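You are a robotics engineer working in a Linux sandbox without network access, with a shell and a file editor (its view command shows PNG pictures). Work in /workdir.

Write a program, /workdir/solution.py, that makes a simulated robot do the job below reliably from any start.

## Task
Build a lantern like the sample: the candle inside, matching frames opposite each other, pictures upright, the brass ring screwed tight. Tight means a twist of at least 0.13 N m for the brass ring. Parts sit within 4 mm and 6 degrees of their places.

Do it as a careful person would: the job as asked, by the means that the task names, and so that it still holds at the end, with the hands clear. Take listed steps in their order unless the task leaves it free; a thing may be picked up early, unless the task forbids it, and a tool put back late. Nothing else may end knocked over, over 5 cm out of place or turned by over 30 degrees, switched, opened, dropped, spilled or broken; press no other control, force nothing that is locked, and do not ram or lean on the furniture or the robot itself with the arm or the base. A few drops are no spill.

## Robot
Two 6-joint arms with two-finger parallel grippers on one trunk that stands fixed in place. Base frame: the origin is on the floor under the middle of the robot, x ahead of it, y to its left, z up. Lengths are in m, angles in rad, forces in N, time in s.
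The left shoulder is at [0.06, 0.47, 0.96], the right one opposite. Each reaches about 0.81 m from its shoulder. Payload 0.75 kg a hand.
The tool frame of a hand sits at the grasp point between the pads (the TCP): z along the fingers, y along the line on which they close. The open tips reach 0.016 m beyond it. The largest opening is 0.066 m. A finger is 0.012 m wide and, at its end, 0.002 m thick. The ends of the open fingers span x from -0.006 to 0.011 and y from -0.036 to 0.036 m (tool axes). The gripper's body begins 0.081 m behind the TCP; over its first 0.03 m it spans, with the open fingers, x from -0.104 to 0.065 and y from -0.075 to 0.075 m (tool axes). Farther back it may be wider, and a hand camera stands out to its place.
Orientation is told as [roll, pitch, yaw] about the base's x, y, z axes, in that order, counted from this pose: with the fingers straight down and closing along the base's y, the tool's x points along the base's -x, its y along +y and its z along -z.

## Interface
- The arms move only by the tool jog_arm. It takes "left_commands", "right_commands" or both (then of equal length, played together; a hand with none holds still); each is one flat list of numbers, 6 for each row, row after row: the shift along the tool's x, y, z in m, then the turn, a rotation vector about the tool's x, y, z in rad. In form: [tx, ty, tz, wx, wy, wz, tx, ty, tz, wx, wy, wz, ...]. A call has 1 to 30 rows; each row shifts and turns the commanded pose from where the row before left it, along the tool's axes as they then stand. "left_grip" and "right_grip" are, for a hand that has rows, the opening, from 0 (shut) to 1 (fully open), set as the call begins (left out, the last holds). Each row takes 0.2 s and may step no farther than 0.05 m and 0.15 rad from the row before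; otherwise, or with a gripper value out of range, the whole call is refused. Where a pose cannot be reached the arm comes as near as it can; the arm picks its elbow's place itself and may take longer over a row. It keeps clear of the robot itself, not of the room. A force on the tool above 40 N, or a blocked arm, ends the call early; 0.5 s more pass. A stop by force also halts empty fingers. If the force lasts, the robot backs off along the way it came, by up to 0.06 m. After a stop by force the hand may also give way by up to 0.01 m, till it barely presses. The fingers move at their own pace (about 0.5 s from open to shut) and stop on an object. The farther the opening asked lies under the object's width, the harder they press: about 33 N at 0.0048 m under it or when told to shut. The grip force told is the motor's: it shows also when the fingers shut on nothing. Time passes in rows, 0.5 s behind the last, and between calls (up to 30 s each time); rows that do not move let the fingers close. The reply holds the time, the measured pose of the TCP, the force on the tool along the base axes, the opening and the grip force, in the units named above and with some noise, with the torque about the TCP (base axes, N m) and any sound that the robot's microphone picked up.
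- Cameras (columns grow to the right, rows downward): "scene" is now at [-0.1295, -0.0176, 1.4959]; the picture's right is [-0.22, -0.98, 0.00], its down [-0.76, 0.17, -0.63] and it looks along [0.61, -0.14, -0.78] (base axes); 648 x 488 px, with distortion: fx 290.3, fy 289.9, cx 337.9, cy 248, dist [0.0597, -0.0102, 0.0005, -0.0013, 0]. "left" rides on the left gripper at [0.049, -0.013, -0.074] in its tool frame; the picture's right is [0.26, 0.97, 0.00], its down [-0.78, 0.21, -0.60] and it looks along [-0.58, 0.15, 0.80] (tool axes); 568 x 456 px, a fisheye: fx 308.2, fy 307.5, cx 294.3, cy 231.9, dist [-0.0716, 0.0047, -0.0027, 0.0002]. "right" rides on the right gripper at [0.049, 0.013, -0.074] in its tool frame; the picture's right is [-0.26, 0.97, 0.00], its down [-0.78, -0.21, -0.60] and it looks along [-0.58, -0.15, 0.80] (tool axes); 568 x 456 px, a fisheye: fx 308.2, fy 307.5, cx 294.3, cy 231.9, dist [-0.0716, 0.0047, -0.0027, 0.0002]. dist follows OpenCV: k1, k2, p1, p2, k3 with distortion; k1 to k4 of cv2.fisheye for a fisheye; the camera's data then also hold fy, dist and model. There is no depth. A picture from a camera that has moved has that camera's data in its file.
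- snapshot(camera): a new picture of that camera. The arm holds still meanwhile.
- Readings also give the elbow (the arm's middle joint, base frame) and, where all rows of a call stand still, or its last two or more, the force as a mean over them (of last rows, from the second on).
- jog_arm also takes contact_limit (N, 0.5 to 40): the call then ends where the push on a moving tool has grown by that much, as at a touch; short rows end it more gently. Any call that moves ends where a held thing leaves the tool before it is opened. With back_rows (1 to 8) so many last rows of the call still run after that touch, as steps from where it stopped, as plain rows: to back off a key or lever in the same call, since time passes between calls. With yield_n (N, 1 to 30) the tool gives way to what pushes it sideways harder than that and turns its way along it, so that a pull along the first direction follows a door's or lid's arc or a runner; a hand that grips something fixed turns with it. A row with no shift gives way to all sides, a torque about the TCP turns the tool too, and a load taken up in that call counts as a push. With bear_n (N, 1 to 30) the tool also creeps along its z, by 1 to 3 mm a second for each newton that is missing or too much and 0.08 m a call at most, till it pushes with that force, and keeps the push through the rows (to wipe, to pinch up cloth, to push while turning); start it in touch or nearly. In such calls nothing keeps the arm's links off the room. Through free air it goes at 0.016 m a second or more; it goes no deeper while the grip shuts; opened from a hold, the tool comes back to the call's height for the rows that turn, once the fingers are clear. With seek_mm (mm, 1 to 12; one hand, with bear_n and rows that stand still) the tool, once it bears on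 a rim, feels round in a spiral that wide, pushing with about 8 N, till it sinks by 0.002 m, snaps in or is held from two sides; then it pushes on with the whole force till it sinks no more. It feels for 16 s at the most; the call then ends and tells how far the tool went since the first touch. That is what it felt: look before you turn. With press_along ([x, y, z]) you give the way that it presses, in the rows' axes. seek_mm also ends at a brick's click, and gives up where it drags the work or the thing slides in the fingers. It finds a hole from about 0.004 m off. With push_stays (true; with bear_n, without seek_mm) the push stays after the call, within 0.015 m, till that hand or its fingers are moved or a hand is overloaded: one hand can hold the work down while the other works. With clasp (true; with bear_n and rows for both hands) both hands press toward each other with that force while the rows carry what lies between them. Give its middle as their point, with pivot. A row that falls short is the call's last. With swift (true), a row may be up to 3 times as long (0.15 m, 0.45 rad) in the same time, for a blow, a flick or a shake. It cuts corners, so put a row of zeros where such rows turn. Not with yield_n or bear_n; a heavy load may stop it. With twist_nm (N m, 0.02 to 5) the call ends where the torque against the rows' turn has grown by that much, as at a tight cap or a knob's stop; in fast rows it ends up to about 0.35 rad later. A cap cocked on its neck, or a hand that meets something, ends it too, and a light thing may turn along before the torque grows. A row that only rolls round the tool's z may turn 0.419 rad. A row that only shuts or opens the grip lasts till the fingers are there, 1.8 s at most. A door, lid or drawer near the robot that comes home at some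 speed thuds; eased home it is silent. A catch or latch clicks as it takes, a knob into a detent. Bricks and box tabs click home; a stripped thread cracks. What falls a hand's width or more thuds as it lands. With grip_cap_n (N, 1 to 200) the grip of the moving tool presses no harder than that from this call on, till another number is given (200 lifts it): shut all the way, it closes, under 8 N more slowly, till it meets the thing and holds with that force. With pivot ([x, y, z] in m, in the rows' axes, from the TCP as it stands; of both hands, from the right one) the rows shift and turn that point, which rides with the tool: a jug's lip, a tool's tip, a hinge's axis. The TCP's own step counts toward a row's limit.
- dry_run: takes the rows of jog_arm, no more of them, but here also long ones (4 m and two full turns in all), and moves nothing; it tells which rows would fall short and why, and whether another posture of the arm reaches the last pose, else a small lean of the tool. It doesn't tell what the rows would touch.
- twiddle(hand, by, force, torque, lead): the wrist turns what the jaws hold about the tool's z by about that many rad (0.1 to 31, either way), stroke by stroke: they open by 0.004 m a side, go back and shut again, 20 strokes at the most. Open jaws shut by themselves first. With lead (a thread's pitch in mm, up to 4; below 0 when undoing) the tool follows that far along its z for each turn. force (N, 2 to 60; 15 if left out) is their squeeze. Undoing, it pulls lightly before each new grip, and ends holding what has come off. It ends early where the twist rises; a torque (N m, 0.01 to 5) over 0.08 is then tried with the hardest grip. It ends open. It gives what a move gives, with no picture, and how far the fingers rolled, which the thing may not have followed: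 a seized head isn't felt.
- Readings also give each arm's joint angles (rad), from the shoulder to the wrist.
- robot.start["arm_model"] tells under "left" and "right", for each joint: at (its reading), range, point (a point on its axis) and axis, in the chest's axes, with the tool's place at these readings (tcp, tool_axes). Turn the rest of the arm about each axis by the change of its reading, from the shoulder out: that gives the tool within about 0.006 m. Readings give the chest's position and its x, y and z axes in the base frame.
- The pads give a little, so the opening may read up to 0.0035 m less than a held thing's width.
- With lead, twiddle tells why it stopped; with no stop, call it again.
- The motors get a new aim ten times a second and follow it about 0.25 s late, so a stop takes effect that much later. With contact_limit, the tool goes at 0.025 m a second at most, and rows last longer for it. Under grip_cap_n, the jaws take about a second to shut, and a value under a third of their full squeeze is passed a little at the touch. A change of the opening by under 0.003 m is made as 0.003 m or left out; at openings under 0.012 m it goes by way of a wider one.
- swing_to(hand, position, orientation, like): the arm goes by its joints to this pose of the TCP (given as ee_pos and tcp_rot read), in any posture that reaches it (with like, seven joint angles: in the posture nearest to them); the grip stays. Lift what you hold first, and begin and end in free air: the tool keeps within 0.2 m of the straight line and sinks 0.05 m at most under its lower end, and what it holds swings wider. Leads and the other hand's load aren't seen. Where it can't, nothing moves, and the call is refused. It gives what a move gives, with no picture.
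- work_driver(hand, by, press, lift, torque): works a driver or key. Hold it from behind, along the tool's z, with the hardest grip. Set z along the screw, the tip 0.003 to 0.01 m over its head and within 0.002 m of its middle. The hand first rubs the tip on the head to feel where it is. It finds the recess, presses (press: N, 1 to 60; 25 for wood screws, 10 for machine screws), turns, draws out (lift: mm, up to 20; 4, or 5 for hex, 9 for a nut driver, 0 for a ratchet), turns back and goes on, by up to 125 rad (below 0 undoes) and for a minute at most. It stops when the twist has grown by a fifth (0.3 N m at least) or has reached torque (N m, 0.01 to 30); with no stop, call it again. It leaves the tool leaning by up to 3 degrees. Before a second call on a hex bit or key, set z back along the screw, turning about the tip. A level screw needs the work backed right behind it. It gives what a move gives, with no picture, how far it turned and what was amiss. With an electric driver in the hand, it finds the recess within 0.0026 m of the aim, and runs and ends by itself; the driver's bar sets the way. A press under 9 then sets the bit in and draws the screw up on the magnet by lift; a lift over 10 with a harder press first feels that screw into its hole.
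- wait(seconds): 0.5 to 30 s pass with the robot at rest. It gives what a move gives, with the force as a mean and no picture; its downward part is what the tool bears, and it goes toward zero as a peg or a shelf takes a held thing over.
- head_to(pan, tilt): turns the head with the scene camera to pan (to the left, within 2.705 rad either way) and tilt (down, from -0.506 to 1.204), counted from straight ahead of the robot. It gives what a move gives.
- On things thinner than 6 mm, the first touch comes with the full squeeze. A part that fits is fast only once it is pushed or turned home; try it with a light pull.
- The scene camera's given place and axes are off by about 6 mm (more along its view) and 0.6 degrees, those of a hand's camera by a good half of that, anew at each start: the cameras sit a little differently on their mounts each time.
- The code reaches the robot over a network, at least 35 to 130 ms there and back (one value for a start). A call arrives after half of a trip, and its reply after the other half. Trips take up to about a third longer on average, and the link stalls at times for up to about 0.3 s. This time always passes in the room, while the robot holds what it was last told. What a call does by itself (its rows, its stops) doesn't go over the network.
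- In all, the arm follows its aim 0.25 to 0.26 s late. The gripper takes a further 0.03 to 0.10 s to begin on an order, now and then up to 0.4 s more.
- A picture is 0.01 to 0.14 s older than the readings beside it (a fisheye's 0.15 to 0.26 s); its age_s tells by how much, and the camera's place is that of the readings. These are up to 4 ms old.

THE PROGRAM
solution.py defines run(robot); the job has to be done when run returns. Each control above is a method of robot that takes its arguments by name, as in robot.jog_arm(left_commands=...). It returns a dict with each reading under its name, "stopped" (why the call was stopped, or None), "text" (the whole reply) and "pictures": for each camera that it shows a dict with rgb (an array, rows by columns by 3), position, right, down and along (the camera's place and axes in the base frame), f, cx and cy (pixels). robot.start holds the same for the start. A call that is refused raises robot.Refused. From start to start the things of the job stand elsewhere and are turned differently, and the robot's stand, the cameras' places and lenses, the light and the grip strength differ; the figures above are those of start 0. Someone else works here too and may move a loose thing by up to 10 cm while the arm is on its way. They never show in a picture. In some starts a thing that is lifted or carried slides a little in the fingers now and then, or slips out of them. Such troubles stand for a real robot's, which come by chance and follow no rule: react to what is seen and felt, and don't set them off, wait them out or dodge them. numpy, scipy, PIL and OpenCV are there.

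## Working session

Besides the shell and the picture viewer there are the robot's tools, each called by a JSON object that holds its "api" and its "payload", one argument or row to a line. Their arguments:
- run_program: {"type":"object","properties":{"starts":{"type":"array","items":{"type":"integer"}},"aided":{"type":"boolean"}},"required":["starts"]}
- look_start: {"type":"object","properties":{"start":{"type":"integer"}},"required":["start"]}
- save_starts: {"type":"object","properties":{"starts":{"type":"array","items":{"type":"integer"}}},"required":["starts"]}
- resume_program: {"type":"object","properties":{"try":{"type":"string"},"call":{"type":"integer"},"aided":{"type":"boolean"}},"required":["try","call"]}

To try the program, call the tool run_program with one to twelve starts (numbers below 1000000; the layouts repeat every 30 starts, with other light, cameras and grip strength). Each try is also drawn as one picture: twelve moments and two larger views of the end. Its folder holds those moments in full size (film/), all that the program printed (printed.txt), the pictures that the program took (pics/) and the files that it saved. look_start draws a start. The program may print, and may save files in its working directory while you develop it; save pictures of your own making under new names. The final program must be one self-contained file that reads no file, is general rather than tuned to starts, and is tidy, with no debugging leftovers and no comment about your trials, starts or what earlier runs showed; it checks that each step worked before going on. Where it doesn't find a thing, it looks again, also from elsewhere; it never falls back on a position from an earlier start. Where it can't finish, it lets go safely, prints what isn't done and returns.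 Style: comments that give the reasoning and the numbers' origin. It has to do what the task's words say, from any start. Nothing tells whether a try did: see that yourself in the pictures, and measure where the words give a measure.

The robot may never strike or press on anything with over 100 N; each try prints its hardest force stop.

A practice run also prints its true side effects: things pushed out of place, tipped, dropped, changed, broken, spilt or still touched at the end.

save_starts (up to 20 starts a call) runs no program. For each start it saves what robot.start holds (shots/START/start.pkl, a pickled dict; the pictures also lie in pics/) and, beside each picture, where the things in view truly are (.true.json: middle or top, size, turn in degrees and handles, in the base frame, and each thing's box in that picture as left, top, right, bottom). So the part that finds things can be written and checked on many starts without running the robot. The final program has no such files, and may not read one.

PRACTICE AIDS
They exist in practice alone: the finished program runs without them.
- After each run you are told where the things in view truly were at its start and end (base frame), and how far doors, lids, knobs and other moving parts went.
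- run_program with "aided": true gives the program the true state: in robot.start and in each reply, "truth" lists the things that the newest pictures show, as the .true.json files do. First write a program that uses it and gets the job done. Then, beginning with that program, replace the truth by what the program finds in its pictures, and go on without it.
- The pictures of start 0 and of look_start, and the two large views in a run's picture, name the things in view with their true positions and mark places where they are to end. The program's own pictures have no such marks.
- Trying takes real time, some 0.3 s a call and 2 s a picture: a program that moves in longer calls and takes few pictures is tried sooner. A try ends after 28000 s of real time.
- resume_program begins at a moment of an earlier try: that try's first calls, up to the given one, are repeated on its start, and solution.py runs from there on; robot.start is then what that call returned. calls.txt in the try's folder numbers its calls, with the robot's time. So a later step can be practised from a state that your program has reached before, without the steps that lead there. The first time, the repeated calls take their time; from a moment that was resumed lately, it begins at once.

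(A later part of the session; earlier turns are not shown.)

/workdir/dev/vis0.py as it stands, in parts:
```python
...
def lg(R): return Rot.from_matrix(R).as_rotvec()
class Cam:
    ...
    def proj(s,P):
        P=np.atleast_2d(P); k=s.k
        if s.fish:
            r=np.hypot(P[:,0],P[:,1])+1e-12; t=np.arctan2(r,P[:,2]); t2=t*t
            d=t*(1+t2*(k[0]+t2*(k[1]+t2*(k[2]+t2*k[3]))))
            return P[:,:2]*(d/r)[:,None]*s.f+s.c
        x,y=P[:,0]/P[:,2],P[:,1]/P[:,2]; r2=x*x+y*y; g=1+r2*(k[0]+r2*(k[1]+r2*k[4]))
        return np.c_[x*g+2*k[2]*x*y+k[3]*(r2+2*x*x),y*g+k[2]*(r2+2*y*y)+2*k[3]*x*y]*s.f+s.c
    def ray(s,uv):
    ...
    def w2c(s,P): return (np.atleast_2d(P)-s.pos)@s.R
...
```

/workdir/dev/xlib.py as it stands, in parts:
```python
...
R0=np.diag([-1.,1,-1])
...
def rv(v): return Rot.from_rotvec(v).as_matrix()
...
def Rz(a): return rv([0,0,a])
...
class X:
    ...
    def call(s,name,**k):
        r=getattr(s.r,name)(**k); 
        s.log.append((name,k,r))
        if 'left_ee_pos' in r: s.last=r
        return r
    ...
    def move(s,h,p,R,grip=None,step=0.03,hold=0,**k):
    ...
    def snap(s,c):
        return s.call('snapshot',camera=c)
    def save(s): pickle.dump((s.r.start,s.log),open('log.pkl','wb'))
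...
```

View /workdir/tmp/a.png

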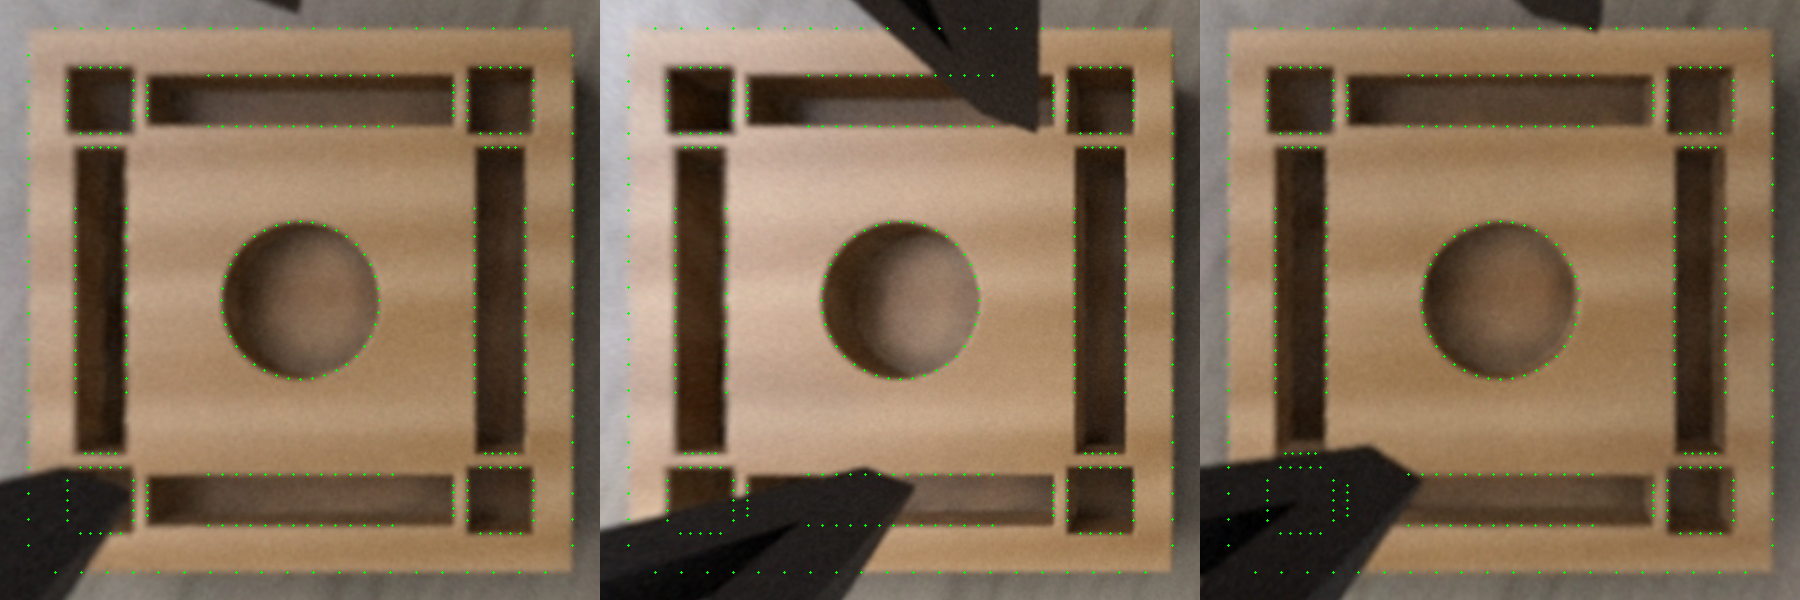

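```bash
cd /workdir
cat > dev/e2.py <<'E'
def run(robot):
    x=X(robot)
    try:
        b=np.array([0.422,-0.083,0.776])
        x.move('right',[0.35,-0.3,1.02],R0)
        h='left'
        p0=b+[-0.01,0,0.10]
        x.move(h,p0+[0,0,0.1],R0)
        x.move(h,p0,R0); x.snap(h)
        for k in range(3):
            r=x.call('wait',seconds=1.0); print(r['left_ee_pos'],r['left_tcp_rot'])
        seq=list(range(1,7))+list(range(5,-7,-1))+list(range(-5,1))
        for ax in range(3):
            for i,s in enumerate(seq):
                x.move(h,p0+np.eye(3)[ax]*0.002*s,R0,hold=1)
                x.call('wait',seconds=0.5)
                x.snap(h)
        for ax in range(3):
            for i,s in enumerate(seq):
                x.move(h,p0,rv(np.eye(3)[ax]*0.01*s)@R0,hold=1)
                x.call('wait',seconds=0.5)
                if i%2: x.snap(h)
        rs=np.random.RandomState(0)
        for i in range(30):
            yaw=rs.uniform(-1.8,1.8)
            R=rv([rs.uniform(-.25,.25),rs.uniform(-.25,.2),0])@Rz(yaw)@R0
            p=b+[0,0,rs.uniform(.09,.16)]+rs.uniform(-.02,.02,3)+R[:,0]*0.03
            x.move(h,p,R,hold=1); x.call('wait',seconds=0.5); x.snap(h)
    finally: x.save()
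E
sed -i 's/s.log.append((name,k,r))/s.log.append((name,k,r)); r["cmd"]=dict(s.cmd)/' dev/xlib.py
cat dev/xlib.py dev/e2.py > solution.py
```

```text
(no output)
```

{"api": "run_program", "payload": {
  "starts": [0]
}}

```text
start 0: the program ran to its end; ended at 427 s after 493 calls; force stops 0; side effects: lantern post1 is still touched; picture: runs/004_start0/film.png
truly, at the start (base frame, m): lantern base middle [0.422, -0.083, 0.763], turned 156.0 degrees; square post middle [0.377, 0.089, 0.815], turned -82.0 degrees; tree frame middle [0.365, 0.181, 0.814], turned -82.0 degrees; square post middle [0.429, 0.096, 0.815], turned -82.0 degrees; tree frame middle [0.416, 0.188, 0.814], turned -82.0 degrees; square post middle [0.48, 0.103, 0.815], turned -82.0 degrees; star frame middle [0.468, 0.195, 0.814], turned -82.0 degrees; square post middle [0.532, 0.11, 0.815], turned -82.0 degrees; star frame middle [0.52, 0.202, 0.814], turned -82.0 degrees; cream candle middle [0.471, -0.267, 0.786], turned -91.0 degrees; lantern roof middle [0.43, -0.392, 0.789], turned -91.0 degrees; brass ring middle [0.391, -0.266, 0.78], turned -91.0 degrees; slotted board middle [0.447, 0.157, 0.759], turned -82.0 degrees; masking tape scrap middle [0.593, 0.171, 0.752], turned -155.0 degrees; lantern parts tray middle [0.43, -0.352, 0.755], turned -91.0 degrees
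truly, at the end (base frame, m): lantern base middle [0.422, -0.083, 0.763], turned 156.0 degrees; square post middle [0.39, 0.088, 0.815], turned -81.0 degrees; tree frame middle [0.374, 0.179, 0.814], turned -80.0 degrees; square post middle [0.457, 0.098, 0.816], turned -80.0 degrees; tree frame middle [0.425, 0.188, 0.814], turned -80.0 degrees; square post middle [0.492, 0.106, 0.815], turned -80.0 degrees; star frame middle [0.476, 0.197, 0.814], turned -80.0 degrees; square post middle [0.544, 0.115, 0.815], turned -80.0 degrees; star frame middle [0.528, 0.206, 0.814], turned -80.0 degrees; cream candle middle [0.471, -0.267, 0.786], turned -91.0 degrees; lantern roof middle [0.43, -0.392, 0.789], turned -91.0 degrees; brass ring middle [0.391, -0.266, 0.78], turned -91.0 degrees; slotted board middle [0.457, 0.158, 0.759], turned -80.0 degrees; masking tape scrap middle [0.593, 0.171, 0.752], turned -155.0 degrees; lantern parts tray middle [0.43, -0.352, 0.755], turned -91.0 degrees; masking tape scrap middle [0.576, -0.368, 0.751], turned 131.0 degrees
truly, parts that move: lower left frame tab turns from 0 (shut) to 100 (open) degrees: 92 at the start, 92 to 92 on the way, 92 at the end
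[]
left t 366.3 cmd [ 0.3848 -0.0961  0.8719] err mm [ 18.4096 142.8937 -36.1495] rot deg [ -14.2789    3.7001 -106.2738] F [3.5, -1.3, -2.6] pics []
left t 368.4 cmd [ 0.4203 -0.0914  0.8823] err mm [-15.5015 131.574  -20.874 ] rot deg [ -18.9883   -6.9634 -131.4087] F [-4.6, 7.2, 0.0] pics []
left t 371.8 cmd [ 0.4112 -0.0932  0.8953] err mm [ -6.7298 140.7337 -42.1153] rot deg [ -20.2296   -4.7143 -131.1106] F [8.5, -11.5, -0.5] pics []
left t 374.5 cmd [ 0.4149 -0.0993  0.9136] err mm [ -7.5211 155.4546 -25.131 ] rot deg [ -19.3579   -7.1613 -131.4713] F [-8.0, 8.4, -0.3] pics []
left t 377.0 cmd [ 0.4047 -0.1051  0.9345] err mm [  7.185  175.6607 -47.5656] rot deg [ -20.1435   -4.4264 -131.4745] F [8.0, -7.1, -1.8] pics []
left t 382.9 cmd [ 0.4314 -0.0564  0.8686] err mm [-12.829   64.4897 -14.9673] rot deg [ -19.0985   -6.6175 -123.8462] F [-0.8, 1.7, 0.6] pics []
left t 386.5 cmd [ 0.4057 -0.057   0.9045] err mm [ 29.395   95.7137 -46.6126] rot deg [ -19.9637   -3.5752 -124.1281] F [8.4, -8.4, -1.5] pics []
left t 392.0 cmd [ 0.4299 -0.1045  0.9142] err mm [-43.6189 154.4798 -35.7772] rot deg [ -19.548    -3.7572 -123.9697] F [9.5, -8.3, -0.4] pics []
left t 394.5 cmd [ 0.4346 -0.1263  0.8783] err mm [-73.3238 179.2934 -26.1631] rot deg [ -18.9141   -4.8916 -124.47  ] F [8.9, -7.5, 0.9] pics []
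left t 401.1 cmd [ 0.4122 -0.0714  0.9195] err mm [ 10.7295 115.2392 -23.0209] rot deg [ -18.7873   -6.3688 -124.1618] F [-7.1, 6.9, -1.0] pics []
left t 405.0 cmd [ 0.407  -0.0978  0.9334] err mm [  1.422  162.6972 -42.6528] rot deg [ -19.38     -4.1899 -123.9815] F [7.0, -7.6, -1.4] pics []
left t 408.7 cmd [ 0.3897 -0.1241  0.8848] err mm [ -2.7829 201.4845 -15.2493] rot deg [ -18.6638   -7.9674 -125.5872] F [0.8, -4.4, 6.1] pics []
left t 413.8 cmd [ 0.387  -0.0712  0.921 ] err mm [ 53.0232 134.7371 -28.8625] rot deg [ -18.948    -5.9522 -123.6482] F [-10.1, 10.6, -2.0] pics []
left t 417.9 cmd [ 0.3951 -0.0872  0.9241] err mm [ 27.5139 155.746  -43.1311] rot deg [ -19.4042   -4.2943 -124.1402] F [9.2, -9.3, -0.2] pics []
left t 421.6 cmd [ 0.4167 -0.0547  0.8741] err mm [  7.9522  72.0409 -13.0781] rot deg [ -19.0987   -6.2448 -123.3795] F [-11.7, 7.6, 5.1] pics []
left t 424.1 cmd [ 0.3986 -0.0506  0.8848] err mm [ 36.2495  76.3246 -16.1961] rot deg [ -19.4615   -6.1804 -123.7231] F [-12.6, 5.1, 7.1] pics []
left t 426.1 cmd [ 0.409  -0.0552  0.9204] err mm [ 27.1119  85.0946 -49.994 ] rot deg [ -15.8744   -7.6131 -115.5077] F [-8.1, 3.2, 3.1] pics []
```

```bash
cd /workdir; sed -n '3,55p' runs/004_start0/printed.txt | cut -c1-125; echo ...; sed -n '151,165p' runs/004_start0/printed.txt | cut -c1-130; python3 - <<'E'
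import pickle
st,log=pickle.load(open('runs/004_start0/log.pkl','rb'))
for i,(n,k,r) in enumerate(log):
    ex=[l for l in r['text'].split('\n') if not l.startswith(('time','left_','right_','chest','head','taken','left joints allow'))]
    if ex and n=='jog_arm': print(i,ex)
E
```

```text
left t 4.8 cmd [ 0.412 -0.083  0.876] err mm [-37.   88.9  -2.2] rot deg [ 1.4896  1.0886 -0.0142] F [7.3, -10.6, -0.2] pics 
[0.3748, 0.0061, 0.8725] [0.026, 0.019, 0.0]
[0.3747, 0.0062, 0.8727] [0.026, 0.019, 0.0]
[0.3747, 0.0062, 0.8729] [0.026, 0.019, 0.0]
left t 10.6 cmd [ 0.414 -0.083  0.876] err mm [-39.3  89.5  -3. ] rot deg [ 1.4896  1.0886 -0.0142] F [0.1, -0.9, -1.9] pics 
left t 12.6 cmd [ 0.416 -0.083  0.876] err mm [-40.2  89.7  -1.9] rot deg [1.3741 0.9754 0.1029] F [-2.6, 1.9, -3.4] pics []
left t 14.7 cmd [ 0.418 -0.083  0.876] err mm [-39.5  89.6   2.2] rot deg [1.0309 0.8026 0.0501] F [-3.8, 4.2, -2.3] pics []
left t 16.9 cmd [ 0.42  -0.083  0.876] err mm [-39.3  88.7   6.3] rot deg [0.687  0.5736 0.1112] F [-4.3, 5.9, -2.5] pics []
left t 19.0 cmd [ 0.422 -0.083  0.876] err mm [-39.9  88.9   8.1] rot deg [0.4578 0.5161 0.1125] F [-6.0, 7.9, -2.3] pics []
left t 21.0 cmd [ 0.424 -0.083  0.876] err mm [-40.   88.9  10.2] rot deg [0.2862 0.2868 0.1139] F [-7.3, 9.1, -3.1] pics []
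left t 23.1 cmd [ 0.422 -0.083  0.876] err mm [-38.6  89.9   8. ] rot deg [0.5724 0.5162 0.112 ] F [4.2, -6.1, 2.6] pics []
left t 25.2 cmd [ 0.42  -0.083  0.876] err mm [-37.6  91.    4.5] rot deg [0.916  0.6885 0.1091] F [2.3, -2.5, 0.0] pics []
left t 27.3 cmd [ 0.418 -0.083  0.876] err mm [-36.6  91.    3.5] rot deg [0.9732 0.8031 0.1078] F [6.0, -8.5, 1.6] pics []
left t 29.4 cmd [ 0.416 -0.083  0.876] err mm [-36.1  90.8   2.2] rot deg [1.0877 0.9178 0.1059] F [4.1, -6.2, -0.2] pics []
left t 31.4 cmd [ 0.414 -0.083  0.876] err mm [-37.2  91.6  -2.8] rot deg [1.4886 1.09   0.1004] F [7.4, -10.6, 0.3] pics []
left t 33.5 cmd [ 0.412 -0.083  0.876] err mm [-38.   92.3  -6.6] rot deg [1.7746 1.4341 0.0924] F [9.0, -13.3, -0.1] pics []
left t 35.6 cmd [ 0.41  -0.083  0.876] err mm [-37.2  92.3  -7. ] rot deg [1.8892 1.4342 0.0909] F [8.2, -11.7, -0.3] pics []
left t 37.7 cmd [ 0.408 -0.083  0.876] err mm [-37.8  92.   -6.9] rot deg [1.8892 1.4342 0.0909] F [7.3, -9.6, -1.7] pics []
left t 39.8 cmd [ 0.406 -0.083  0.876] err mm [-37.1  92.1  -6.5] rot deg [1.8892 1.4342 0.0909] F [8.7, -12.2, -0.3] pics []
left t 42.1 cmd [ 0.404 -0.083  0.876] err mm [-37.4  92.5  -6.4] rot deg [1.8892 1.4342 0.0909] F [8.5, -11.2, 0.4] pics []
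left t 44.1 cmd [ 0.402 -0.083  0.876] err mm [-37.3  92.8  -5.6] rot deg [1.7748 1.3195 0.0942] F [7.8, -12.6, 0.0] pics []
left t 46.2 cmd [ 0.4   -0.083  0.876] err mm [-37.5  91.9  -5.1] rot deg [1.7748 1.3195 0.0942] F [6.6, -9.1, -0.6] pics []
left t 48.3 cmd [ 0.402 -0.083  0.876] err mm [-39.7  92.3  -4.7] rot deg [1.7748 1.3195 0.0942] F [0.1, -1.2, -3.2] pics []
left t 50.4 cmd [ 0.404 -0.083  0.876] err mm [-39.9  91.3  -1.7] rot deg [1.4886 1.09   0.1004] F [0.3, -0.9, -1.6] pics []
left t 52.5 cmd [ 0.406 -0.083  0.876] err mm [-39.2  90.4   3.8] rot deg [0.9732 0.8031 0.1078] F [-3.7, 5.5, -2.4] pics []
left t 54.5 cmd [ 0.408 -0.083  0.876] err mm [-39.3  89.8   6.4] rot deg [0.6869 0.6309 0.1108] F [-4.6, 6.8, -2.7] pics []
left t 56.6 cmd [ 0.41  -0.083  0.876] err mm [-39.1  88.7  11.7] rot deg [ 0.2865  0.2865 -0.0007] F [-5.7, 8.6, -1.5] pics 
left t 58.7 cmd [ 0.412 -0.083  0.876] err mm [-39.2  88.   14.1] rot deg [0.     0.1146 0.    ] F [-7.1, 10.7, -0.7] pics []
left t 60.8 cmd [ 0.412 -0.081  0.876] err mm [-38.5  88.4  10.9] rot deg [ 0.2865  0.2865 -0.0007] F [2.0, -4.1, 1.6] pics [
left t 62.9 cmd [ 0.412 -0.079  0.876] err mm [-39.3  88.9   5.6] rot deg [ 0.9167  0.6875 -0.0055] F [4.7, -6.4, 1.7] pics [
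left t 64.9 cmd [ 0.412 -0.077  0.876] err mm [-38.8  89.8   1.8] rot deg [1.2022 0.9752 0.1044] F [5.5, -9.3, 0.4] pics []
left t 67.0 cmd [ 0.412 -0.075  0.876] err mm [-40.4  90.9  -5.1] rot deg [1.7748 1.3195 0.0942] F [7.1, -11.3, -0.5] pics []
left t 69.1 cmd [ 0.412 -0.073  0.876] err mm [-40.1  91.1  -5.2] rot deg [1.7747 1.3768 0.0933] F [7.7, -10.8, -0.7] pics []
left t 71.2 cmd [ 0.412 -0.071  0.876] err mm [-40.   89.9  -5.6] rot deg [1.7747 1.3768 0.0933] F [8.8, -11.9, -1.1] pics []
left t 73.4 cmd [ 0.412 -0.073  0.876] err mm [-39.9  92.   -5.1] rot deg [1.7748 1.3195 0.0942] F [3.1, -3.2, -2.0] pics []
left t 75.4 cmd [ 0.412 -0.075  0.876] err mm [-38.6  92.5  -0.8] rot deg [1.374  1.0899 0.1015] F [-1.6, 2.9, -3.1] pics []
left t 77.5 cmd [ 0.412 -0.077  0.876] err mm [-37.4  91.6   4.6] rot deg [0.8014 0.6883 0.1098] F [-4.2, 5.5, -2.4] pics []
left t 79.6 cmd [ 0.412 -0.079  0.876] err mm [-36.6  91.9   8.9] rot deg [0.5153 0.4016 0.1128] F [-5.7, 6.8, -1.1] pics []
left t 81.7 cmd [ 0.412 -0.081  0.876] err mm [-37.2  91.6  12.8] rot deg [0.1716 0.2867 0.1142] F [-7.0, 8.0, -0.7] pics []
left t 83.7 cmd [ 0.412 -0.083  0.876] err mm [-36.7  91.9  16. ] rot deg [-0.1147  0.1145  0.1147] F [-7.1, 10.2, -0.8] pics
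left t 85.8 cmd [ 0.412 -0.085  0.876] err mm [-37.5  91.7  15.4] rot deg [-0.1146  0.1146  0.0001] F [-7.1, 10.2, -1.8] pics
left t 87.9 cmd [ 0.412 -0.087  0.876] err mm [-37.1  91.   15. ] rot deg [-0.1146  0.1146  0.0001] F [-7.0, 11.1, -1.2] pics
left t 90.0 cmd [ 0.412 -0.089  0.876] err mm [-37.6  91.9  15.7] rot deg [-0.1146  0.1146  0.0001] F [-6.9, 11.4, -1.3] pics
left t 92.0 cmd [ 0.412 -0.091  0.876] err mm [-37.1  91.1  15.7] rot deg [-0.1146  0.1146  0.0001] F [-6.9, 11.4, -2.1] pics
left t 94.1 cmd [ 0.412 -0.093  0.876] err mm [-36.7  90.7  16.1] rot deg [-0.1147  0.1145  0.1147] F [-7.9, 12.0, -1.1] pics
left t 96.2 cmd [ 0.412 -0.095  0.876] err mm [-36.6  90.6  16.2] rot deg [-0.1147  0.1145  0.1147] F [-7.0, 11.1, -1.6] pics
left t 98.3 cmd [ 0.412 -0.093  0.876] err mm [-36.6  88.4  16. ] rot deg [-0.0001  0.1146  0.1146] F [1.5, -3.3, 1.9] pics [
left t 100.3 cmd [ 0.412 -0.091  0.876] err mm [-38.3  88.5   9.9] rot deg [0.4578 0.5161 0.1125] F [3.6, -6.7, 1.6] pics []
left t 102.4 cmd [ 0.412 -0.089  0.876] err mm [-39.4  88.6   4.2] rot deg [1.0305 0.8032 0.1074] F [3.9, -7.0, 0.4] pics []
left t 104.5 cmd [ 0.412 -0.087  0.876] err mm [-39.8  89.9  -2.5] rot deg [1.603  1.2047 0.0977] F [7.0, -11.3, -0.5] pics [
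left t 106.6 cmd [ 0.412 -0.085  0.876] err mm [-39.4  90.7  -5.8] rot deg [1.8893 1.3769 0.0919] F [9.1, -13.1, 0.1] pics []
left t 108.7 cmd [ 0.412 -0.083  0.876] err mm [-39.4  89.4  -6.1] rot deg [1.8893 1.3769 0.0919] F [9.2, -12.7, -0.8] pics [
left t 110.8 cmd [ 0.412 -0.083  0.878] err mm [-39.1  89.7  -6.1] rot deg [ 1.7188  1.3177 -0.0198] F [8.2, -12.7, -0.2] pic
...
left t 308.4 cmd [ 0.3894 -0.0824  0.9017] err mm [-36.0089  90.0124  15.6916] rot deg [-0.3478  0.107  -0.0472] F [-7.3, 11.9, -1
left t 311.0 cmd [ 0.4186 -0.1091  0.9313] err mm [-54.6429 107.6584  -8.3797] rot deg [ -2.1567  10.3518 -41.2365] F [-3.1, 3.8, 
left t 317.9 cmd [ 0.4331 -0.0389  0.9372] err mm [-13.4929  79.8634 -10.8521] rot deg [ -2.4172   9.7269 -40.9314] F [-7.5, 6.6, 
left t 324.4 cmd [ 0.4135 -0.1237  0.894 ] err mm [-68.4754 117.6629   1.2891] rot deg [ -2.9514   8.8889 -43.6729] F [0.3, -0.2, 
left t 328.1 cmd [ 0.3906 -0.0827  0.8971] err mm [-36.1882 122.1011 -18.5442] rot deg [ -1.7672  11.179  -43.7781] F [7.5, -8.5, 
left t 330.8 cmd [ 0.4019 -0.1009  0.9296] err mm [-44.5239 118.3498   1.192 ] rot deg [ -3.0761   9.2154 -43.8297] F [-8.1, 11.7,
left t 333.5 cmd [ 0.3878 -0.1168  0.911 ] err mm [-56.8289 131.3354 -16.7601] rot deg [ -1.7553  11.1135 -43.8095] F [8.5, -10.8,
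left t 337.6 cmd [ 0.3796 -0.0805  0.9207] err mm [-26.5444 127.4935 -18.1427] rot deg [ -1.8227  10.9587 -43.0976] F [8.1, -10.0,
left t 341.3 cmd [ 0.3828 -0.1142  0.8903] err mm [-52.6834 134.5399   6.2279] rot deg [ -2.7078   9.0644 -44.2478] F [1.0, -1.3, 
left t 346.4 cmd [ 0.3981 -0.0409  0.9023] err mm [ -9.4446 104.9378 -14.4818] rot deg [ -2.3289   9.8568 -43.638 ] F [-4.3, 4.8, 
left t 351.6 cmd [ 0.4359 -0.1311  0.8993] err mm [-68.9558 137.4228  -9.2004] rot deg [ -13.5978    3.6552 -103.6977] F [3.6, -4.
left t 358.9 cmd [ 0.4129 -0.0713  0.8918] err mm [ 14.9827  81.3657 -16.5052] rot deg [ -13.6851    3.0534 -103.3425] F [-8.5, 6.
left t 363.6 cmd [ 0.3959 -0.0729  0.8657] err mm [29.2069 97.5283 -8.9297] rot deg [ -14.29      0.2909 -106.5024] F [-1.8, 2.1, 
left t 366.3 cmd [ 0.3848 -0.0961  0.8719] err mm [ 18.4096 142.8937 -36.1495] rot deg [ -14.2789    3.7001 -106.2738] F [3.5, -1.
left t 368.4 cmd [ 0.4203 -0.0914  0.8823] err mm [-15.5015 131.574  -20.874 ] rot deg [ -18.9883   -6.9634 -131.4087] F [-4.6, 7.
0 ["right joints allow a turn about the tool's z of: [2.443, -3.491]"]
1 ['left hand out of reach, approached as far as the arm can: row 4 (row 4: the arm is stretched; short by 0.019 m and 0.0 rad)']
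406 ['left hand out of reach, approached as far as the arm can: row 5 (row 5: the arm is stretched; short by 0.004 m and 0.052 rad)']
433 ['left hand out of reach, approached as far as the arm can: row 18 (row 18: the arm is stretched; short by 0.004 m and 0.087 rad)']
445 ['left hand out of reach, approached as far as the arm can: row 2 (row 2: the arm is stretched; short by 0.009 m and 0.122 rad)']
457 ['left hand out of reach, approached as far as the arm can: row 21 (row 21: joint 2, 6 at its end (1 is at the shoulder); short by 0.005 m and 0.122 rad)']
490 ['left hand out of reach, approached as far as the arm can: row 1 (row 1: joint 2 at its end (1 is at the shoulder); short by 0.012 m and 0.07 rad)']
```

```bash
cd /workdir
cat > dev/kin0.py <<'E'
from vis0 import *
R0=np.diag([-1.,1,-1])
def rpy2R(r): return Rot.from_euler('xyz',r).as_matrix()@R0
J6=[0,1,3,4,5,6]
class Kin:
    def __init__(s,st,h):
        m=st['arm_model'][h]; s.h=h
        s.q0=np.array(m['at'])[J6]; s.rng=np.array(m['range'])[J6]
        s.pt=np.array(m['point'])[J6]+st['chest position']; a=np.array(m['axis'])[J6]; s.ax=a/np.linalg.norm(a,axis=1)[:,None]
        s.p0=np.array(m['tcp'])+st['chest position']; u,_,v=np.linalg.svd(np.array(m['tool_axes']).T); s.R0=u@v
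    def fk(s,q,jac=False):
        R=np.eye(3);t=np.zeros(3);A=[];P=[]
        for i in range(6):
            A.append(R@s.ax[i]);P.append(R@s.pt[i]+t)
            Q=rv(s.ax[i]*(q[i]-s.q0[i])); t=t+R@(s.pt[i]-Q@s.pt[i]); R=R@Q
        p=R@s.p0+t; Rt=R@s.R0
        if not jac: return p,Rt
        A=np.array(A);P=np.array(P)
        return p,Rt,np.vstack([np.cross(A,p-P).T,A.T]),P
    def ik(s,p,R,q):
        q=np.array(q,float)
        for _ in range(30):
            a,B,J,_P=s.fk(q,True); e=np.r_[p-a,lg(R@B.T)]
            if abs(e).max()<1e-7: break
            d=np.linalg.solve(J.T@J+1e-7*np.eye(6),J.T@e); q+=d*min(1,.3/abs(d).max())
        return q
    def read(s,r): return np.array(r[s.h+'_ee_pos']),rpy2R(r[s.h+'_tcp_rot']),np.array(r[s.h+'_joint angles'])[J6]
E
cat > tmp/t.py <<'E'
import sys; sys.path.insert(0,'dev')
from kin0 import *
import matplotlib
E
python3 tmp/t.py; cat > tmp/t.py <<'E'
import sys; sys.path.insert(0,'dev')
from kin0 import *
st,log=pickle.load(open('runs/004_start0/log.pkl','rb'))
K=Kin(st,'left')
E=[]
for n,k,r in log:
    if n=='wait':
        p,R,q=K.read(r); a,B=K.fk(q); E.append(np.r_[(a-p)*1000,np.degrees(lg(R@B.T))])
E=np.array(E); print(E.mean(0),E.std(0),abs(E).max(0))
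for h in('left','right'):
    K2=Kin(st,h); p,R,J,P=K2.fk(np.zeros(6),True); print(h,p,R,P,J[3:].T,sep='\n')
# command chain backwards from call 2
p,R,q=K.read(log[2][2])
print(log[1][2]['text'].split('\n')[:3],len(log[2][1]['left_commands'])/6)
pc=p+np.array([0,0,0]);Rc=R0
pc=np.array([0.412,-0.083,0.876])+[-0.0385,0.090,0.005]
Rc=rv(np.radians([0.8,0.7,0]))@R0
for i,(n,k,r) in enumerate(log[3:404]):
    if n=='jog_arm':
        for row in np.reshape(k['left_commands'],(-1,6)): pc=pc+Rc@row[:3]; Rc=Rc@rv(row[3:])
    if n=='wait' and i>3 and (i<78 or 150<i<225):
        p,R,q=K.read(r); qc=K.ik(pc,Rc,q); print(i,qc,((q-qc)*1000).round(0))
E
python3 tmp/t.py
```

```text
[-0.0067 -0.0246  0.1916  0.0044  0.0224  0.0218] [0.3026 0.2581 0.3806 0.0598 0.0509 0.0514] [0.8098 1.0783 1.1381 0.1718 0.2124 0.1583]
left
[0.1194 0.4699 1.7598]
[[ 1.      0.0007 -0.001 ]
 [-0.0008  1.     -0.    ]
 [ 0.001   0.      1.    ]]
[[0.06   0.47   0.9121]
 [0.06   0.47   0.9601]
 [0.1195 0.47   1.2601]
 [0.1195 0.47   1.46  ]
 [0.1195 0.47   1.5601]
 [0.1195 0.47   1.6648]]
[[ 0.      0.     -1.    ]
 [-0.      1.      0.    ]
 [-0.      1.      0.    ]
 [ 0.0001  0.     -1.    ]
 [ 0.      1.      0.    ]
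 [ 0.0002  0.     -1.    ]]
right
[ 0.1195 -0.4701  1.7599]
[[ 1.     -0.0007 -0.0008]
 [ 0.0007  1.      0.    ]
 [ 0.0008 -0.      1.    ]]
[[ 0.06   -0.47    0.912 ]
 [ 0.06   -0.47    0.9601]
 [ 0.1195 -0.47    1.2601]
 [ 0.1196 -0.47    1.4602]
 [ 0.1196 -0.47    1.5602]
 [ 0.1196 -0.47    1.6649]]
[[ 0.      0.      1.    ]
 [ 0.0001  1.      0.    ]
 [ 0.0001  1.     -0.    ]
 [ 0.     -0.      1.    ]
 [ 0.0001  1.      0.    ]
 [ 0.0001 -0.      1.    ]]
['time_s: 3.4', 'left_ee_pos: [0.3747, 0.0082, 0.9883]', 'left_tcp_rot: [0.007, 0.005, 0.002]'] 4.0
5 [0.9717 0.8562 0.8185 0.0028 1.486  0.9708] [  2.  20. -13.  -1.   6.   1.]
8 [0.9688 0.8625 0.8065 0.0028 1.4916 0.9679] [ 3. 13. -3. -1.  0.  2.]
11 [0.9659 0.8691 0.7942 0.0027 1.4974 0.965 ] [ 3.  5. -3. -1. -0.  4.]
14 [0.963  0.8757 0.7817 0.0027 1.5033 0.9621] [ 2. -2. -4. -1.  1.  5.]
17 [0.9601 0.8825 0.7688 0.0026 1.5093 0.9592] [ 3. -9.  4. -1. -3.  4.]
20 [0.9572 0.8895 0.7556 0.0026 1.5156 0.9564] [  3. -16.   8.  -1.  -6.   6.]
23 [0.9601 0.8825 0.7688 0.0026 1.5093 0.9592] [-0. -9.  4. -1. -1.  3.]
26 [0.963  0.8757 0.7817 0.0027 1.5033 0.9621] [-3. -2.  2. -1. -0. -0.]
29 [0.9659 0.8691 0.7942 0.0027 1.4974 0.965 ] [-4.  5. -3. -1.  4. -2.]
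32 [0.9688 0.8625 0.8065 0.0028 1.4916 0.9679] [ -4.  11. -12.  -1.   7.  -3.]
35 [0.9717 0.8562 0.8185 0.0028 1.486  0.9708] [-3. 18. -6. -1.  5. -2.]
38 [0.9747 0.8499 0.8302 0.0029 1.4805 0.9737] [-3. 23. -4. -1.  3. -2.]
41 [0.9776 0.8438 0.8416 0.003  1.4752 0.9766] [-4. 25. -9. -1.  5. -3.]
44 [0.9806 0.8378 0.8528 0.003  1.47   0.9795] [-4. 22. -5. -1.  3. -3.]
47 [0.9835 0.832  0.8638 0.0031 1.4649 0.9825] [-5. 25. -9. -1.  5. -3.]
50 [0.9865 0.8262 0.8745 0.0031 1.4599 0.9854] [-4. 22. -6. -1.  4. -2.]
53 [0.9895 0.8205 0.8851 0.0032 1.455  0.9884] [-4. 20. -4. -1.  2. -2.]
56 [0.9925 0.815  0.8954 0.0032 1.4502 0.9914] [-3. 21. -7. -1.  6. -1.]
59 [0.9895 0.8205 0.8851 0.0032 1.455  0.9884] [ 0. 13.  3. -1.  1.  2.]
62 [0.9865 0.8262 0.8745 0.0031 1.4599 0.9854] [ 1.  8.  6. -1. -3.  3.]
65 [0.9835 0.832  0.8638 0.0031 1.4649 0.9825] [ 0.  1.  0. -1.  1.  2.]
68 [0.9806 0.8378 0.8528 0.003  1.47   0.9795] [ 2. -5.  2. -1.  0.  3.]
71 [0.9776 0.8438 0.8416 0.003  1.4752 0.9766] [  1. -11.  -4.  -1.   3.   2.]
74 [0.9747 0.8499 0.8302 0.0029 1.4805 0.9737] [  2. -17.  -1.  -1.  -1.   3.]
77 [0.9727 0.8409 0.847  0.0029 1.4727 0.9717] [ 1. -7. -7. -1.  4.  2.]
152 [0.9746 0.848  0.8203 0.0029 1.4923 0.9737] [ 1. 26. -8. -1.  2.  2.]
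155 [0.9746 0.8472 0.8152 0.0029 1.4982 0.9737] [ 1. 22. -3. -1. -1.  2.]
158 [0.9746 0.8464 0.81   0.0029 1.5042 0.9737] [ 1. 21.  2. -1. -1.  0.]
161 [0.9746 0.8457 0.8047 0.0029 1.5103 0.9737] [-1. 21. -7. -1.  3.  0.]
164 [0.9746 0.845  0.7993 0.0029 1.5164 0.9737] [-1. 21. -3. -1.  2.  0.]
167 [0.9746 0.8457 0.8047 0.0029 1.5103 0.9737] [ -1.  18. -11.  -1.   8.   0.]
170 [0.9746 0.8464 0.81   0.0029 1.5042 0.9737] [-1. 18. -0. -1.  2.  0.]
173 [0.9746 0.8472 0.8152 0.0029 1.4982 0.9737] [-1. 15.  2. -1.  1.  0.]
176 [0.9746 0.848  0.8203 0.0029 1.4923 0.9737] [-1. 14. -3. -1.  5.  0.]
179 [0.9747 0.849  0.8253 0.0029 1.4864 0.9737] [-1. 11. -8. -1.  6.  0.]
182 [0.9747 0.8499 0.8302 0.0029 1.4805 0.9737] [ -1.  10. -11.  -1.   8.   0.]
185 [0.9747 0.851  0.8349 0.0029 1.4748 0.9737] [-1.  9. -6. -1.  5.  0.]
188 [0.9747 0.852  0.8396 0.0029 1.469  0.9737] [-1.  7. -9. -1.  8.  0.]
191 [0.9747 0.8532 0.8441 0.0029 1.4633 0.9737] [-1.  6. -8. -1.  8.  0.]
194 [0.9747 0.8544 0.8486 0.0029 1.4576 0.9736] [-1.  5. -8. -1.  6.  0.]
197 [0.9747 0.8556 0.853  0.0029 1.452  0.9736] [ -1.   3. -10.  -1.   5.   0.]
200 [0.9747 0.8569 0.8572 0.0029 1.4465 0.9736] [-1.  2. -9. -1.  6.  0.]
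203 [0.9747 0.8556 0.853  0.0029 1.452  0.9736] [-1.  1. -5. -1.  2.  0.]
206 [0.9747 0.8544 0.8486 0.0029 1.4576 0.9736] [-1.  3. -3. -1. -4.  0.]
209 [0.9747 0.8532 0.8441 0.0029 1.4633 0.9737] [-1.  4.  2. -1. -2.  0.]
212 [0.9747 0.852  0.8396 0.0029 1.469  0.9737] [-1.  5.  5. -1. -6.  0.]
215 [0.9747 0.851  0.8349 0.0029 1.4748 0.9737] [-1.  4. 10. -1. -7.  0.]
218 [0.9747 0.8499 0.8302 0.0029 1.4805 0.9737] [-1.  5. 10. -1. -4.  0.]
221 [ 0.9766  0.8591  0.8129 -0.0027  1.4969  0.9761] [-1. -6. 14. -2. -8. -0.]
223 [ 0.9786  0.8686  0.7952 -0.0082  1.5135  0.9784] [ -3. -16.  25.  -1. -19.  -2.]Traceback (most recent call last):
  File "/workdir/tmp/t.py", line 3, in <module>
    import matplotlib
ModuleNotFoundError: No module named 'matplotlib'
```

```bash
cd /workdir
cat > dev/fit0.py <<'E'
from kin0 import *
from scipy.ndimage import map_coordinates
def base_model(s=.0084,l=.0384,w=.0064,r=.0197,a=.068):
    E=[];c=.05
    for k in range(4):
        Rk=rv([0,0,k*np.pi/2])
        for cx,cy,hx,hy in((c,c,s,s),(0,c,l,w)):
            for sg in(-1,1):
                for t in np.linspace(-1,1,int(hx/.002))*(hx-.003): E.append((Rk@[cx+t,cy+sg*hy,0],Rk@[1,0,0],Rk@[0,sg,0],0))
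                for t in np.linspace(-1,1,int(hy/.002))*(hy-.003): E.append((Rk@[cx+sg*hx,cy+t,0],Rk@[0,1,0],Rk@[sg,0,0],0))
        for t in np.linspace(-.9,.9,20): E.append((Rk@[a,t*a,0],Rk@[0,1,0],Rk@[-1,0,0],1))
    for t in np.linspace(0,2*np.pi,40,endpoint=False):
        o=np.array([np.cos(t),np.sin(t),0]); E.append((r*o,np.cross([0,0,1],o),o,0))
    return [np.array([e[i] for e in E]) for i in range(4)]
def chans(c,gam=1.0):
    im=(c.rgb.astype(np.float32)/255)**gam*255
    return [cv2.GaussianBlur(g,(0,0),.6) for g in (im[...,0],im[...,0]-im[...,2])]
def measure(c,ch,M,R,t,rng,thr=3):
    P,D,O,K=M
    u=c.proj(P@R.T+t); d=c.proj((P+D*1e-4)@R.T+t)-u; d/=np.linalg.norm(d,axis=1)[:,None]; n=np.c_[-d[:,1],d[:,0]]
    n*=np.sign((n*(c.proj((P+O*1e-4)@R.T+t)-u)).sum(1))[:,None]
    o=np.arange(-rng-1,rng+1.01,.5); v=np.zeros((len(u),len(o)))
    for k,g in enumerate(ch):
        m=K==k
        for s in(-1,0,1):
            v[m]+=cv2.remap(g,(u[m,0,None]+n[m,0,None]*o+d[m,0,None]*s).astype(np.float32),(u[m,1,None]+n[m,1,None]*o+d[m,1,None]*s).astype(np.float32),cv2.INTER_CUBIC)/3
    g=v[:,2:]-v[:,:-2]; o=o[1:-1]; i=g[:,1:-1].argmax(1)+1; a=np.arange(len(u))
    g0,g1,g2=g[a,i-1],g[a,i],g[a,i+1]; ok=(g1>thr)&(g1>=g0)&(g1>=g2)
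    off=o[i]+.25*(g0-g2)/np.minimum(g0-2*g1+g2,-1e-6)
    return u+n*off[:,None],n,ok
def fit(c,ch,M,R,t,rngs):
    for rng in rngs:
        m,n,ok=measure(c,ch,M,R,t,rng); P=M[0][ok];m=m[ok];n=n[ok]
        for it in range(5):
            X=P@R.T; u=c.proj(X+t); r=((u-m)*n).sum(1)
            G=np.stack([((c.proj(X+t+e*1e-5)-u)*n).sum(1)/1e-5 for e in np.eye(3)],1)
            J=np.c_[np.cross(X,G),G]; w=1/(1+(r/max(.4,rng/4/(1+it)))**2)
            x=-np.linalg.solve(J.T@(J*w[:,None])+np.diag([100]*3+[1e3]*3),J.T@(w*r)); R=rv(x[:3])@R;t=t+x[3:]
    return R,t,(abs(r)<.7).sum()/len(ok),np.median(abs(r))
def coarse(c,ch,M,R,t,span=40):
    P,D,O,K=M; best=None
    gx=cv2.Sobel(cv2.GaussianBlur(ch[0],(0,0),1.5),cv2.CV_32F,1,0); gy=cv2.Sobel(cv2.GaussianBlur(ch[0],(0,0),1.5),cv2.CV_32F,0,1)
    sh=np.mgrid[-span:span+1:2,-span:span+1:2].reshape(2,-1).T; m=K==0
    for a in np.radians([-6,-3,0,3,6]):
        Ra=R@rv([0,0,a]); u=c.proj(P[m]@Ra.T+t); n=c.proj((P+O*1e-4)[m]@Ra.T+t)-u; n/=np.linalg.norm(n,axis=1)[:,None]
        U=np.round(u[None]+sh[:,None]).astype(int); U[...,0]=U[...,0].clip(0,567);U[...,1]=U[...,1].clip(0,455)
        s=np.clip(gx[U[...,1],U[...,0]]*n[:,0]+gy[U[...,1],U[...,0]]*n[:,1],-40,40).mean(1)
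        if best is None or s.max()>best[0]: best=(s.max(),Ra,sh[s.argmax()])
    _,R,s=best
    return R,c.ray(c.proj(t)+s)[0]*np.linalg.norm(t)
E
cat > tmp/t.py <<'E'
import sys; sys.path.insert(0,'dev')
from fit0 import *
st,log=pickle.load(open('runs/004_start0/log.pkl','rb'))
K=Kin(st,'left'); M=base_model(); Rw=rv([0,0,np.radians(156)]); b=np.array([0.422,-0.083,0.776])
out=[]
for i,(n,k,r) in enumerate(log):
    if n=='snapshot':
        c=Cam(r['pictures']['left']); ch=chans(c)
        R,t=coarse(c,ch,M,c.R.T@Rw,c.w2c(b)[0]); R,t,fr,md=fit(c,ch,M,R,t,[6,4,3,2])
        p,Rt,q=K.read(log[i-1][2]); q=K.ik(p,Rt,q)
        Rc=Rw@R.T; pc=b-Rc@t
        out.append((i,q,Rc,pc,c.R,c.pos,fr,p,Rt))
        if i<80 or i>400: print(i,round(fr,2),round(md,2),q.round(3),((pc-c.pos)*1000).round(1),np.degrees(lg(Rc@c.R.T)).round(2))
pickle.dump(out,open('tmp/o4.pkl','wb'))
E
time python3 tmp/t.py
```

```text
3 0.68 0.12 [0.974 0.88  0.798 0.002 1.496 0.973] [-2.1 -2.3  6. ] [ 2.   -1.4  -1.77]
9 0.66 0.13 [0.973 0.876 0.806 0.002 1.491 0.972] [-2.7 -1.7  1.3] [ 1.92 -1.48 -1.84]
12 0.68 0.12 [0.971 0.875 0.805 0.002 1.491 0.97 ] [-2.7 -1.9  1.6] [ 1.9  -1.45 -1.81]
15 0.69 0.11 [0.968 0.875 0.791 0.002 1.499 0.968] [-2.6 -2.2  1.6] [ 1.97 -1.48 -1.8 ]
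18 0.71 0.11 [0.965 0.874 0.78  0.002 1.502 0.966] [-2.8 -2.   1.7] [ 1.91 -1.52 -1.78]
21 0.72 0.11 [0.963 0.873 0.776 0.002 1.504 0.964] [-2.6 -2.1  1.8] [ 1.97 -1.47 -1.74]
24 0.74 0.11 [0.961 0.875 0.765 0.002 1.509 0.962] [-2.4 -1.9  1.8] [ 1.95 -1.44 -1.73]
27 0.72 0.11 [0.961 0.875 0.774 0.002 1.507 0.962] [-2.6 -2.   1.6] [ 1.94 -1.47 -1.77]
30 0.69 0.11 [0.961 0.874 0.786 0.002 1.5   0.962] [-2.3 -1.8  1.5] [ 1.85 -1.39 -1.77]
33 0.7 0.11 [0.962 0.875 0.791 0.001 1.5   0.963] [-3.  -1.8  1.7] [ 1.97 -1.54 -1.77]
36 0.69 0.11 [0.965 0.875 0.792 0.003 1.5   0.965] [-2.4 -1.9  1.7] [ 1.95 -1.38 -1.8 ]
39 0.66 0.12 [0.969 0.873 0.813 0.002 1.489 0.97 ] [-2.7 -1.7  1.7] [ 1.88 -1.47 -1.83]
42 0.64 0.11 [0.971 0.872 0.828 0.004 1.482 0.972] [-2.4 -1.9  1.5] [ 1.9  -1.42 -1.88]
45 0.62 0.12 [0.974 0.871 0.831 0.003 1.482 0.974] [-2.6 -1.9  1.6] [ 2.   -1.43 -1.87]
48 0.62 0.13 [0.977 0.862 0.848 0.004 1.473 0.976] [-2.7 -1.9  1.5] [ 1.91 -1.52 -1.86]
51 0.61 0.13 [0.98  0.859 0.852 0.003 1.473 0.98 ] [-2.7 -1.8  1.6] [ 1.93 -1.5  -1.87]
54 0.6 0.11 [0.983 0.847 0.873 0.003 1.46  0.983] [-2.4 -1.7  1.6] [ 1.93 -1.46 -1.9 ]
57 0.59 0.13 [0.985 0.84  0.884 0.003 1.457 0.986] [-2.7 -2.1  1.5] [ 2.   -1.47 -1.88]
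60 0.58 0.12 [0.989 0.837 0.888 0.003 1.456 0.99 ] [-2.5 -2.   1.7] [ 1.98 -1.46 -1.9 ]
63 0.59 0.13 [0.99  0.834 0.892 0.002 1.453 0.99 ] [-2.7 -1.9  1.5] [ 2.01 -1.44 -1.93]
66 0.62 0.12 [0.987 0.834 0.881 0.003 1.457 0.987] [-2.4 -1.5  1.5] [ 1.92 -1.49 -1.91]
69 0.66 0.11 [0.984 0.834 0.864 0.003 1.466 0.985] [-2.6 -1.8  1.4] [ 1.95 -1.49 -1.84]
72 0.68 0.11 [0.982 0.833 0.855 0.003 1.469 0.983] [-2.5 -1.6  1.5] [ 1.92 -1.49 -1.86]
75 0.71 0.11 [0.98  0.832 0.841 0.002 1.476 0.979] [-2.4 -1.4  1.8] [ 1.9  -1.44 -1.82]
78 0.72 0.11 [0.978 0.833 0.831 0.002 1.479 0.977] [-2.6 -1.8  1.7] [ 1.95 -1.48 -1.77]
402 0.7 0.11 [0.975 0.839 0.834 0.001 1.479 0.969] [-2.8 -1.9  1.7] [ 1.97 -1.49 -1.8 ]
405 0.67 0.1 [ 1.018  0.868  0.677 -0.033  1.695  1.189] [-1.8 -2.6  1.5] [ 1.79 -1.42 -1.58]
408 0.81 0.12 [ 1.035  1.042  0.325 -0.11   1.884  1.681] [-1.6 -3.2  0.8] [ 1.8  -1.39 -1.16]
411 0.93 0.13 [ 0.769  0.685  1.015  0.304  1.329 -1.522] [1.4 3.6 2.6] [ 1.8  -1.26 -1.89]
414 0.47 0.09 [0.973 1.15  0.22  0.179 1.963 1.333] [-2.7 -1.8  0.2] [ 1.77 -1.48 -1.24]
417 0.7 0.13 [0.916 0.677 1.166 0.15  1.315 0.198] [-2.1  1.4  2.2] [ 1.74 -1.47 -2.12]
420 0.56 0.11 [0.96  0.892 0.593 0.082 1.798 0.624] [-2.3 -1.3  1.9] [ 1.65 -1.47 -1.44]
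423 0.5 0.09 [0.906 0.822 0.887 0.346 1.602 0.847] [-1.2 -1.   1.2] [ 1.65 -1.4  -1.94]
426 0.96 0.09 [ 0.934  0.696  1.046  0.081  1.497 -0.323] [-0.9  1.7  3.8] [ 1.78 -1.39 -1.93]
429 0.54 0.12 [0.941 0.697 1.083 0.239 1.415 0.69 ] [-2.3 -0.4  1.1] [ 1.81 -1.6  -2.  ]
432 0.64 0.14 [ 0.794  0.696  1.113  0.256  1.387 -1.311] [1.9 3.4 3.5] [ 1.77 -1.11 -2.08]
435 0.57 0.12 [0.96  1.115 0.298 0.079 1.91  0.859] [-3.  -1.4  1.5] [ 1.78 -1.39 -1.27]
438 0.98 0.09 [ 0.757  1.141  0.344  0.424  1.714 -2.366] [4.1 2.2 0.8] [ 1.89 -1.07 -1.51]
441 0.94 0.1 [ 0.789  1.213  0.231  0.287  1.824 -0.794] [-1.6  3.8  3.8] [ 1.78 -1.24 -1.33]
444 0.93 0.1 [ 0.807  1.151  0.442  0.234  1.834 -0.445] [-0.6  0.6  4. ] [ 1.77 -1.13 -1.59]
447 0.89 0.09 [ 0.81   1.168  0.314  0.248  1.905 -0.301] [-2.   1.4  3.8] [ 1.79 -1.23 -1.31]
450 0.66 0.14 [ 0.786  0.782  1.079  0.288  1.286 -1.324] [1.5 3.5 3.2] [ 1.78 -1.05 -2.2 ]
453 0.96 0.1 [ 0.808  0.836  0.845  0.174  1.57  -0.813] [0.4 2.  4.7] [ 1.8  -1.12 -1.82]
456 0.97 0.1 [ 0.735  0.655  1.202  0.32   1.244 -0.967] [0.3 3.9 3.2] [ 1.81 -1.09 -2.16]
459 0.65 0.1 [ 0.823  1.232  0.197  0.267  1.794 -3.055] [2.4 0.6 0.7] [ 1.96 -1.16 -1.39]
462 0.79 0.12 [ 0.764  0.919  0.798  0.265  1.44  -2.18 ] [3.7 1.3 2.5] [ 1.9  -1.02 -1.95]
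465 0.73 0.14 [ 0.783  0.776  1.019  0.347  1.448 -0.037] [-1.2  1.3  3.4] [ 1.84 -1.23 -2.07]
468 0.52 0.13 [0.924 0.63  1.34  0.06  1.109 0.23 ] [-2.1  2.   1.8] [ 1.71 -1.41 -2.36]
471 0.98 0.09 [ 0.818  0.676  1.113  0.144  1.192 -2.742] [ 3.3 -0.5  3.2] [ 2.14 -1.2  -2.1 ]
474 0.71 0.15 [ 0.815  0.655  1.161  0.126  1.266 -1.558] [2.4 2.8 3.9] [ 1.88 -1.09 -2.14]
477 0.96 0.11 [ 0.754  0.748  1.102  0.321  1.453 -0.715] [0.8 2.6 4.2] [ 1.75 -1.06 -2.14]
480 0.92 0.08 [ 0.773  0.939  0.632  0.129  1.677 -2.405] [ 4.7 -0.1  3.8] [ 2.06 -0.9  -1.66]
483 0.84 0.1 [ 0.788  0.936  0.682  0.133  1.707 -1.137] [1.7 1.2 5.1] [ 1.89 -1.04 -1.71]
486 0.94 0.12 [ 0.744  0.994  0.687  0.447  1.507 -2.148] [3.7 2.5 1.3] [ 1.8  -1.09 -1.96]
489 0.98 0.1 [ 0.694  1.138  0.405  0.526  1.716 -2.433] [3.7 1.3 0.1] [ 1.87 -1.04 -1.68]
492 0.98 0.1 [ 0.689  1.205  0.26   0.533  1.805 -2.427] [ 3.3  2.5 -0.1] [ 1.9  -0.99 -1.48]
real	0m14.224s
user	0m12.506s
sys	0m1.688s
```

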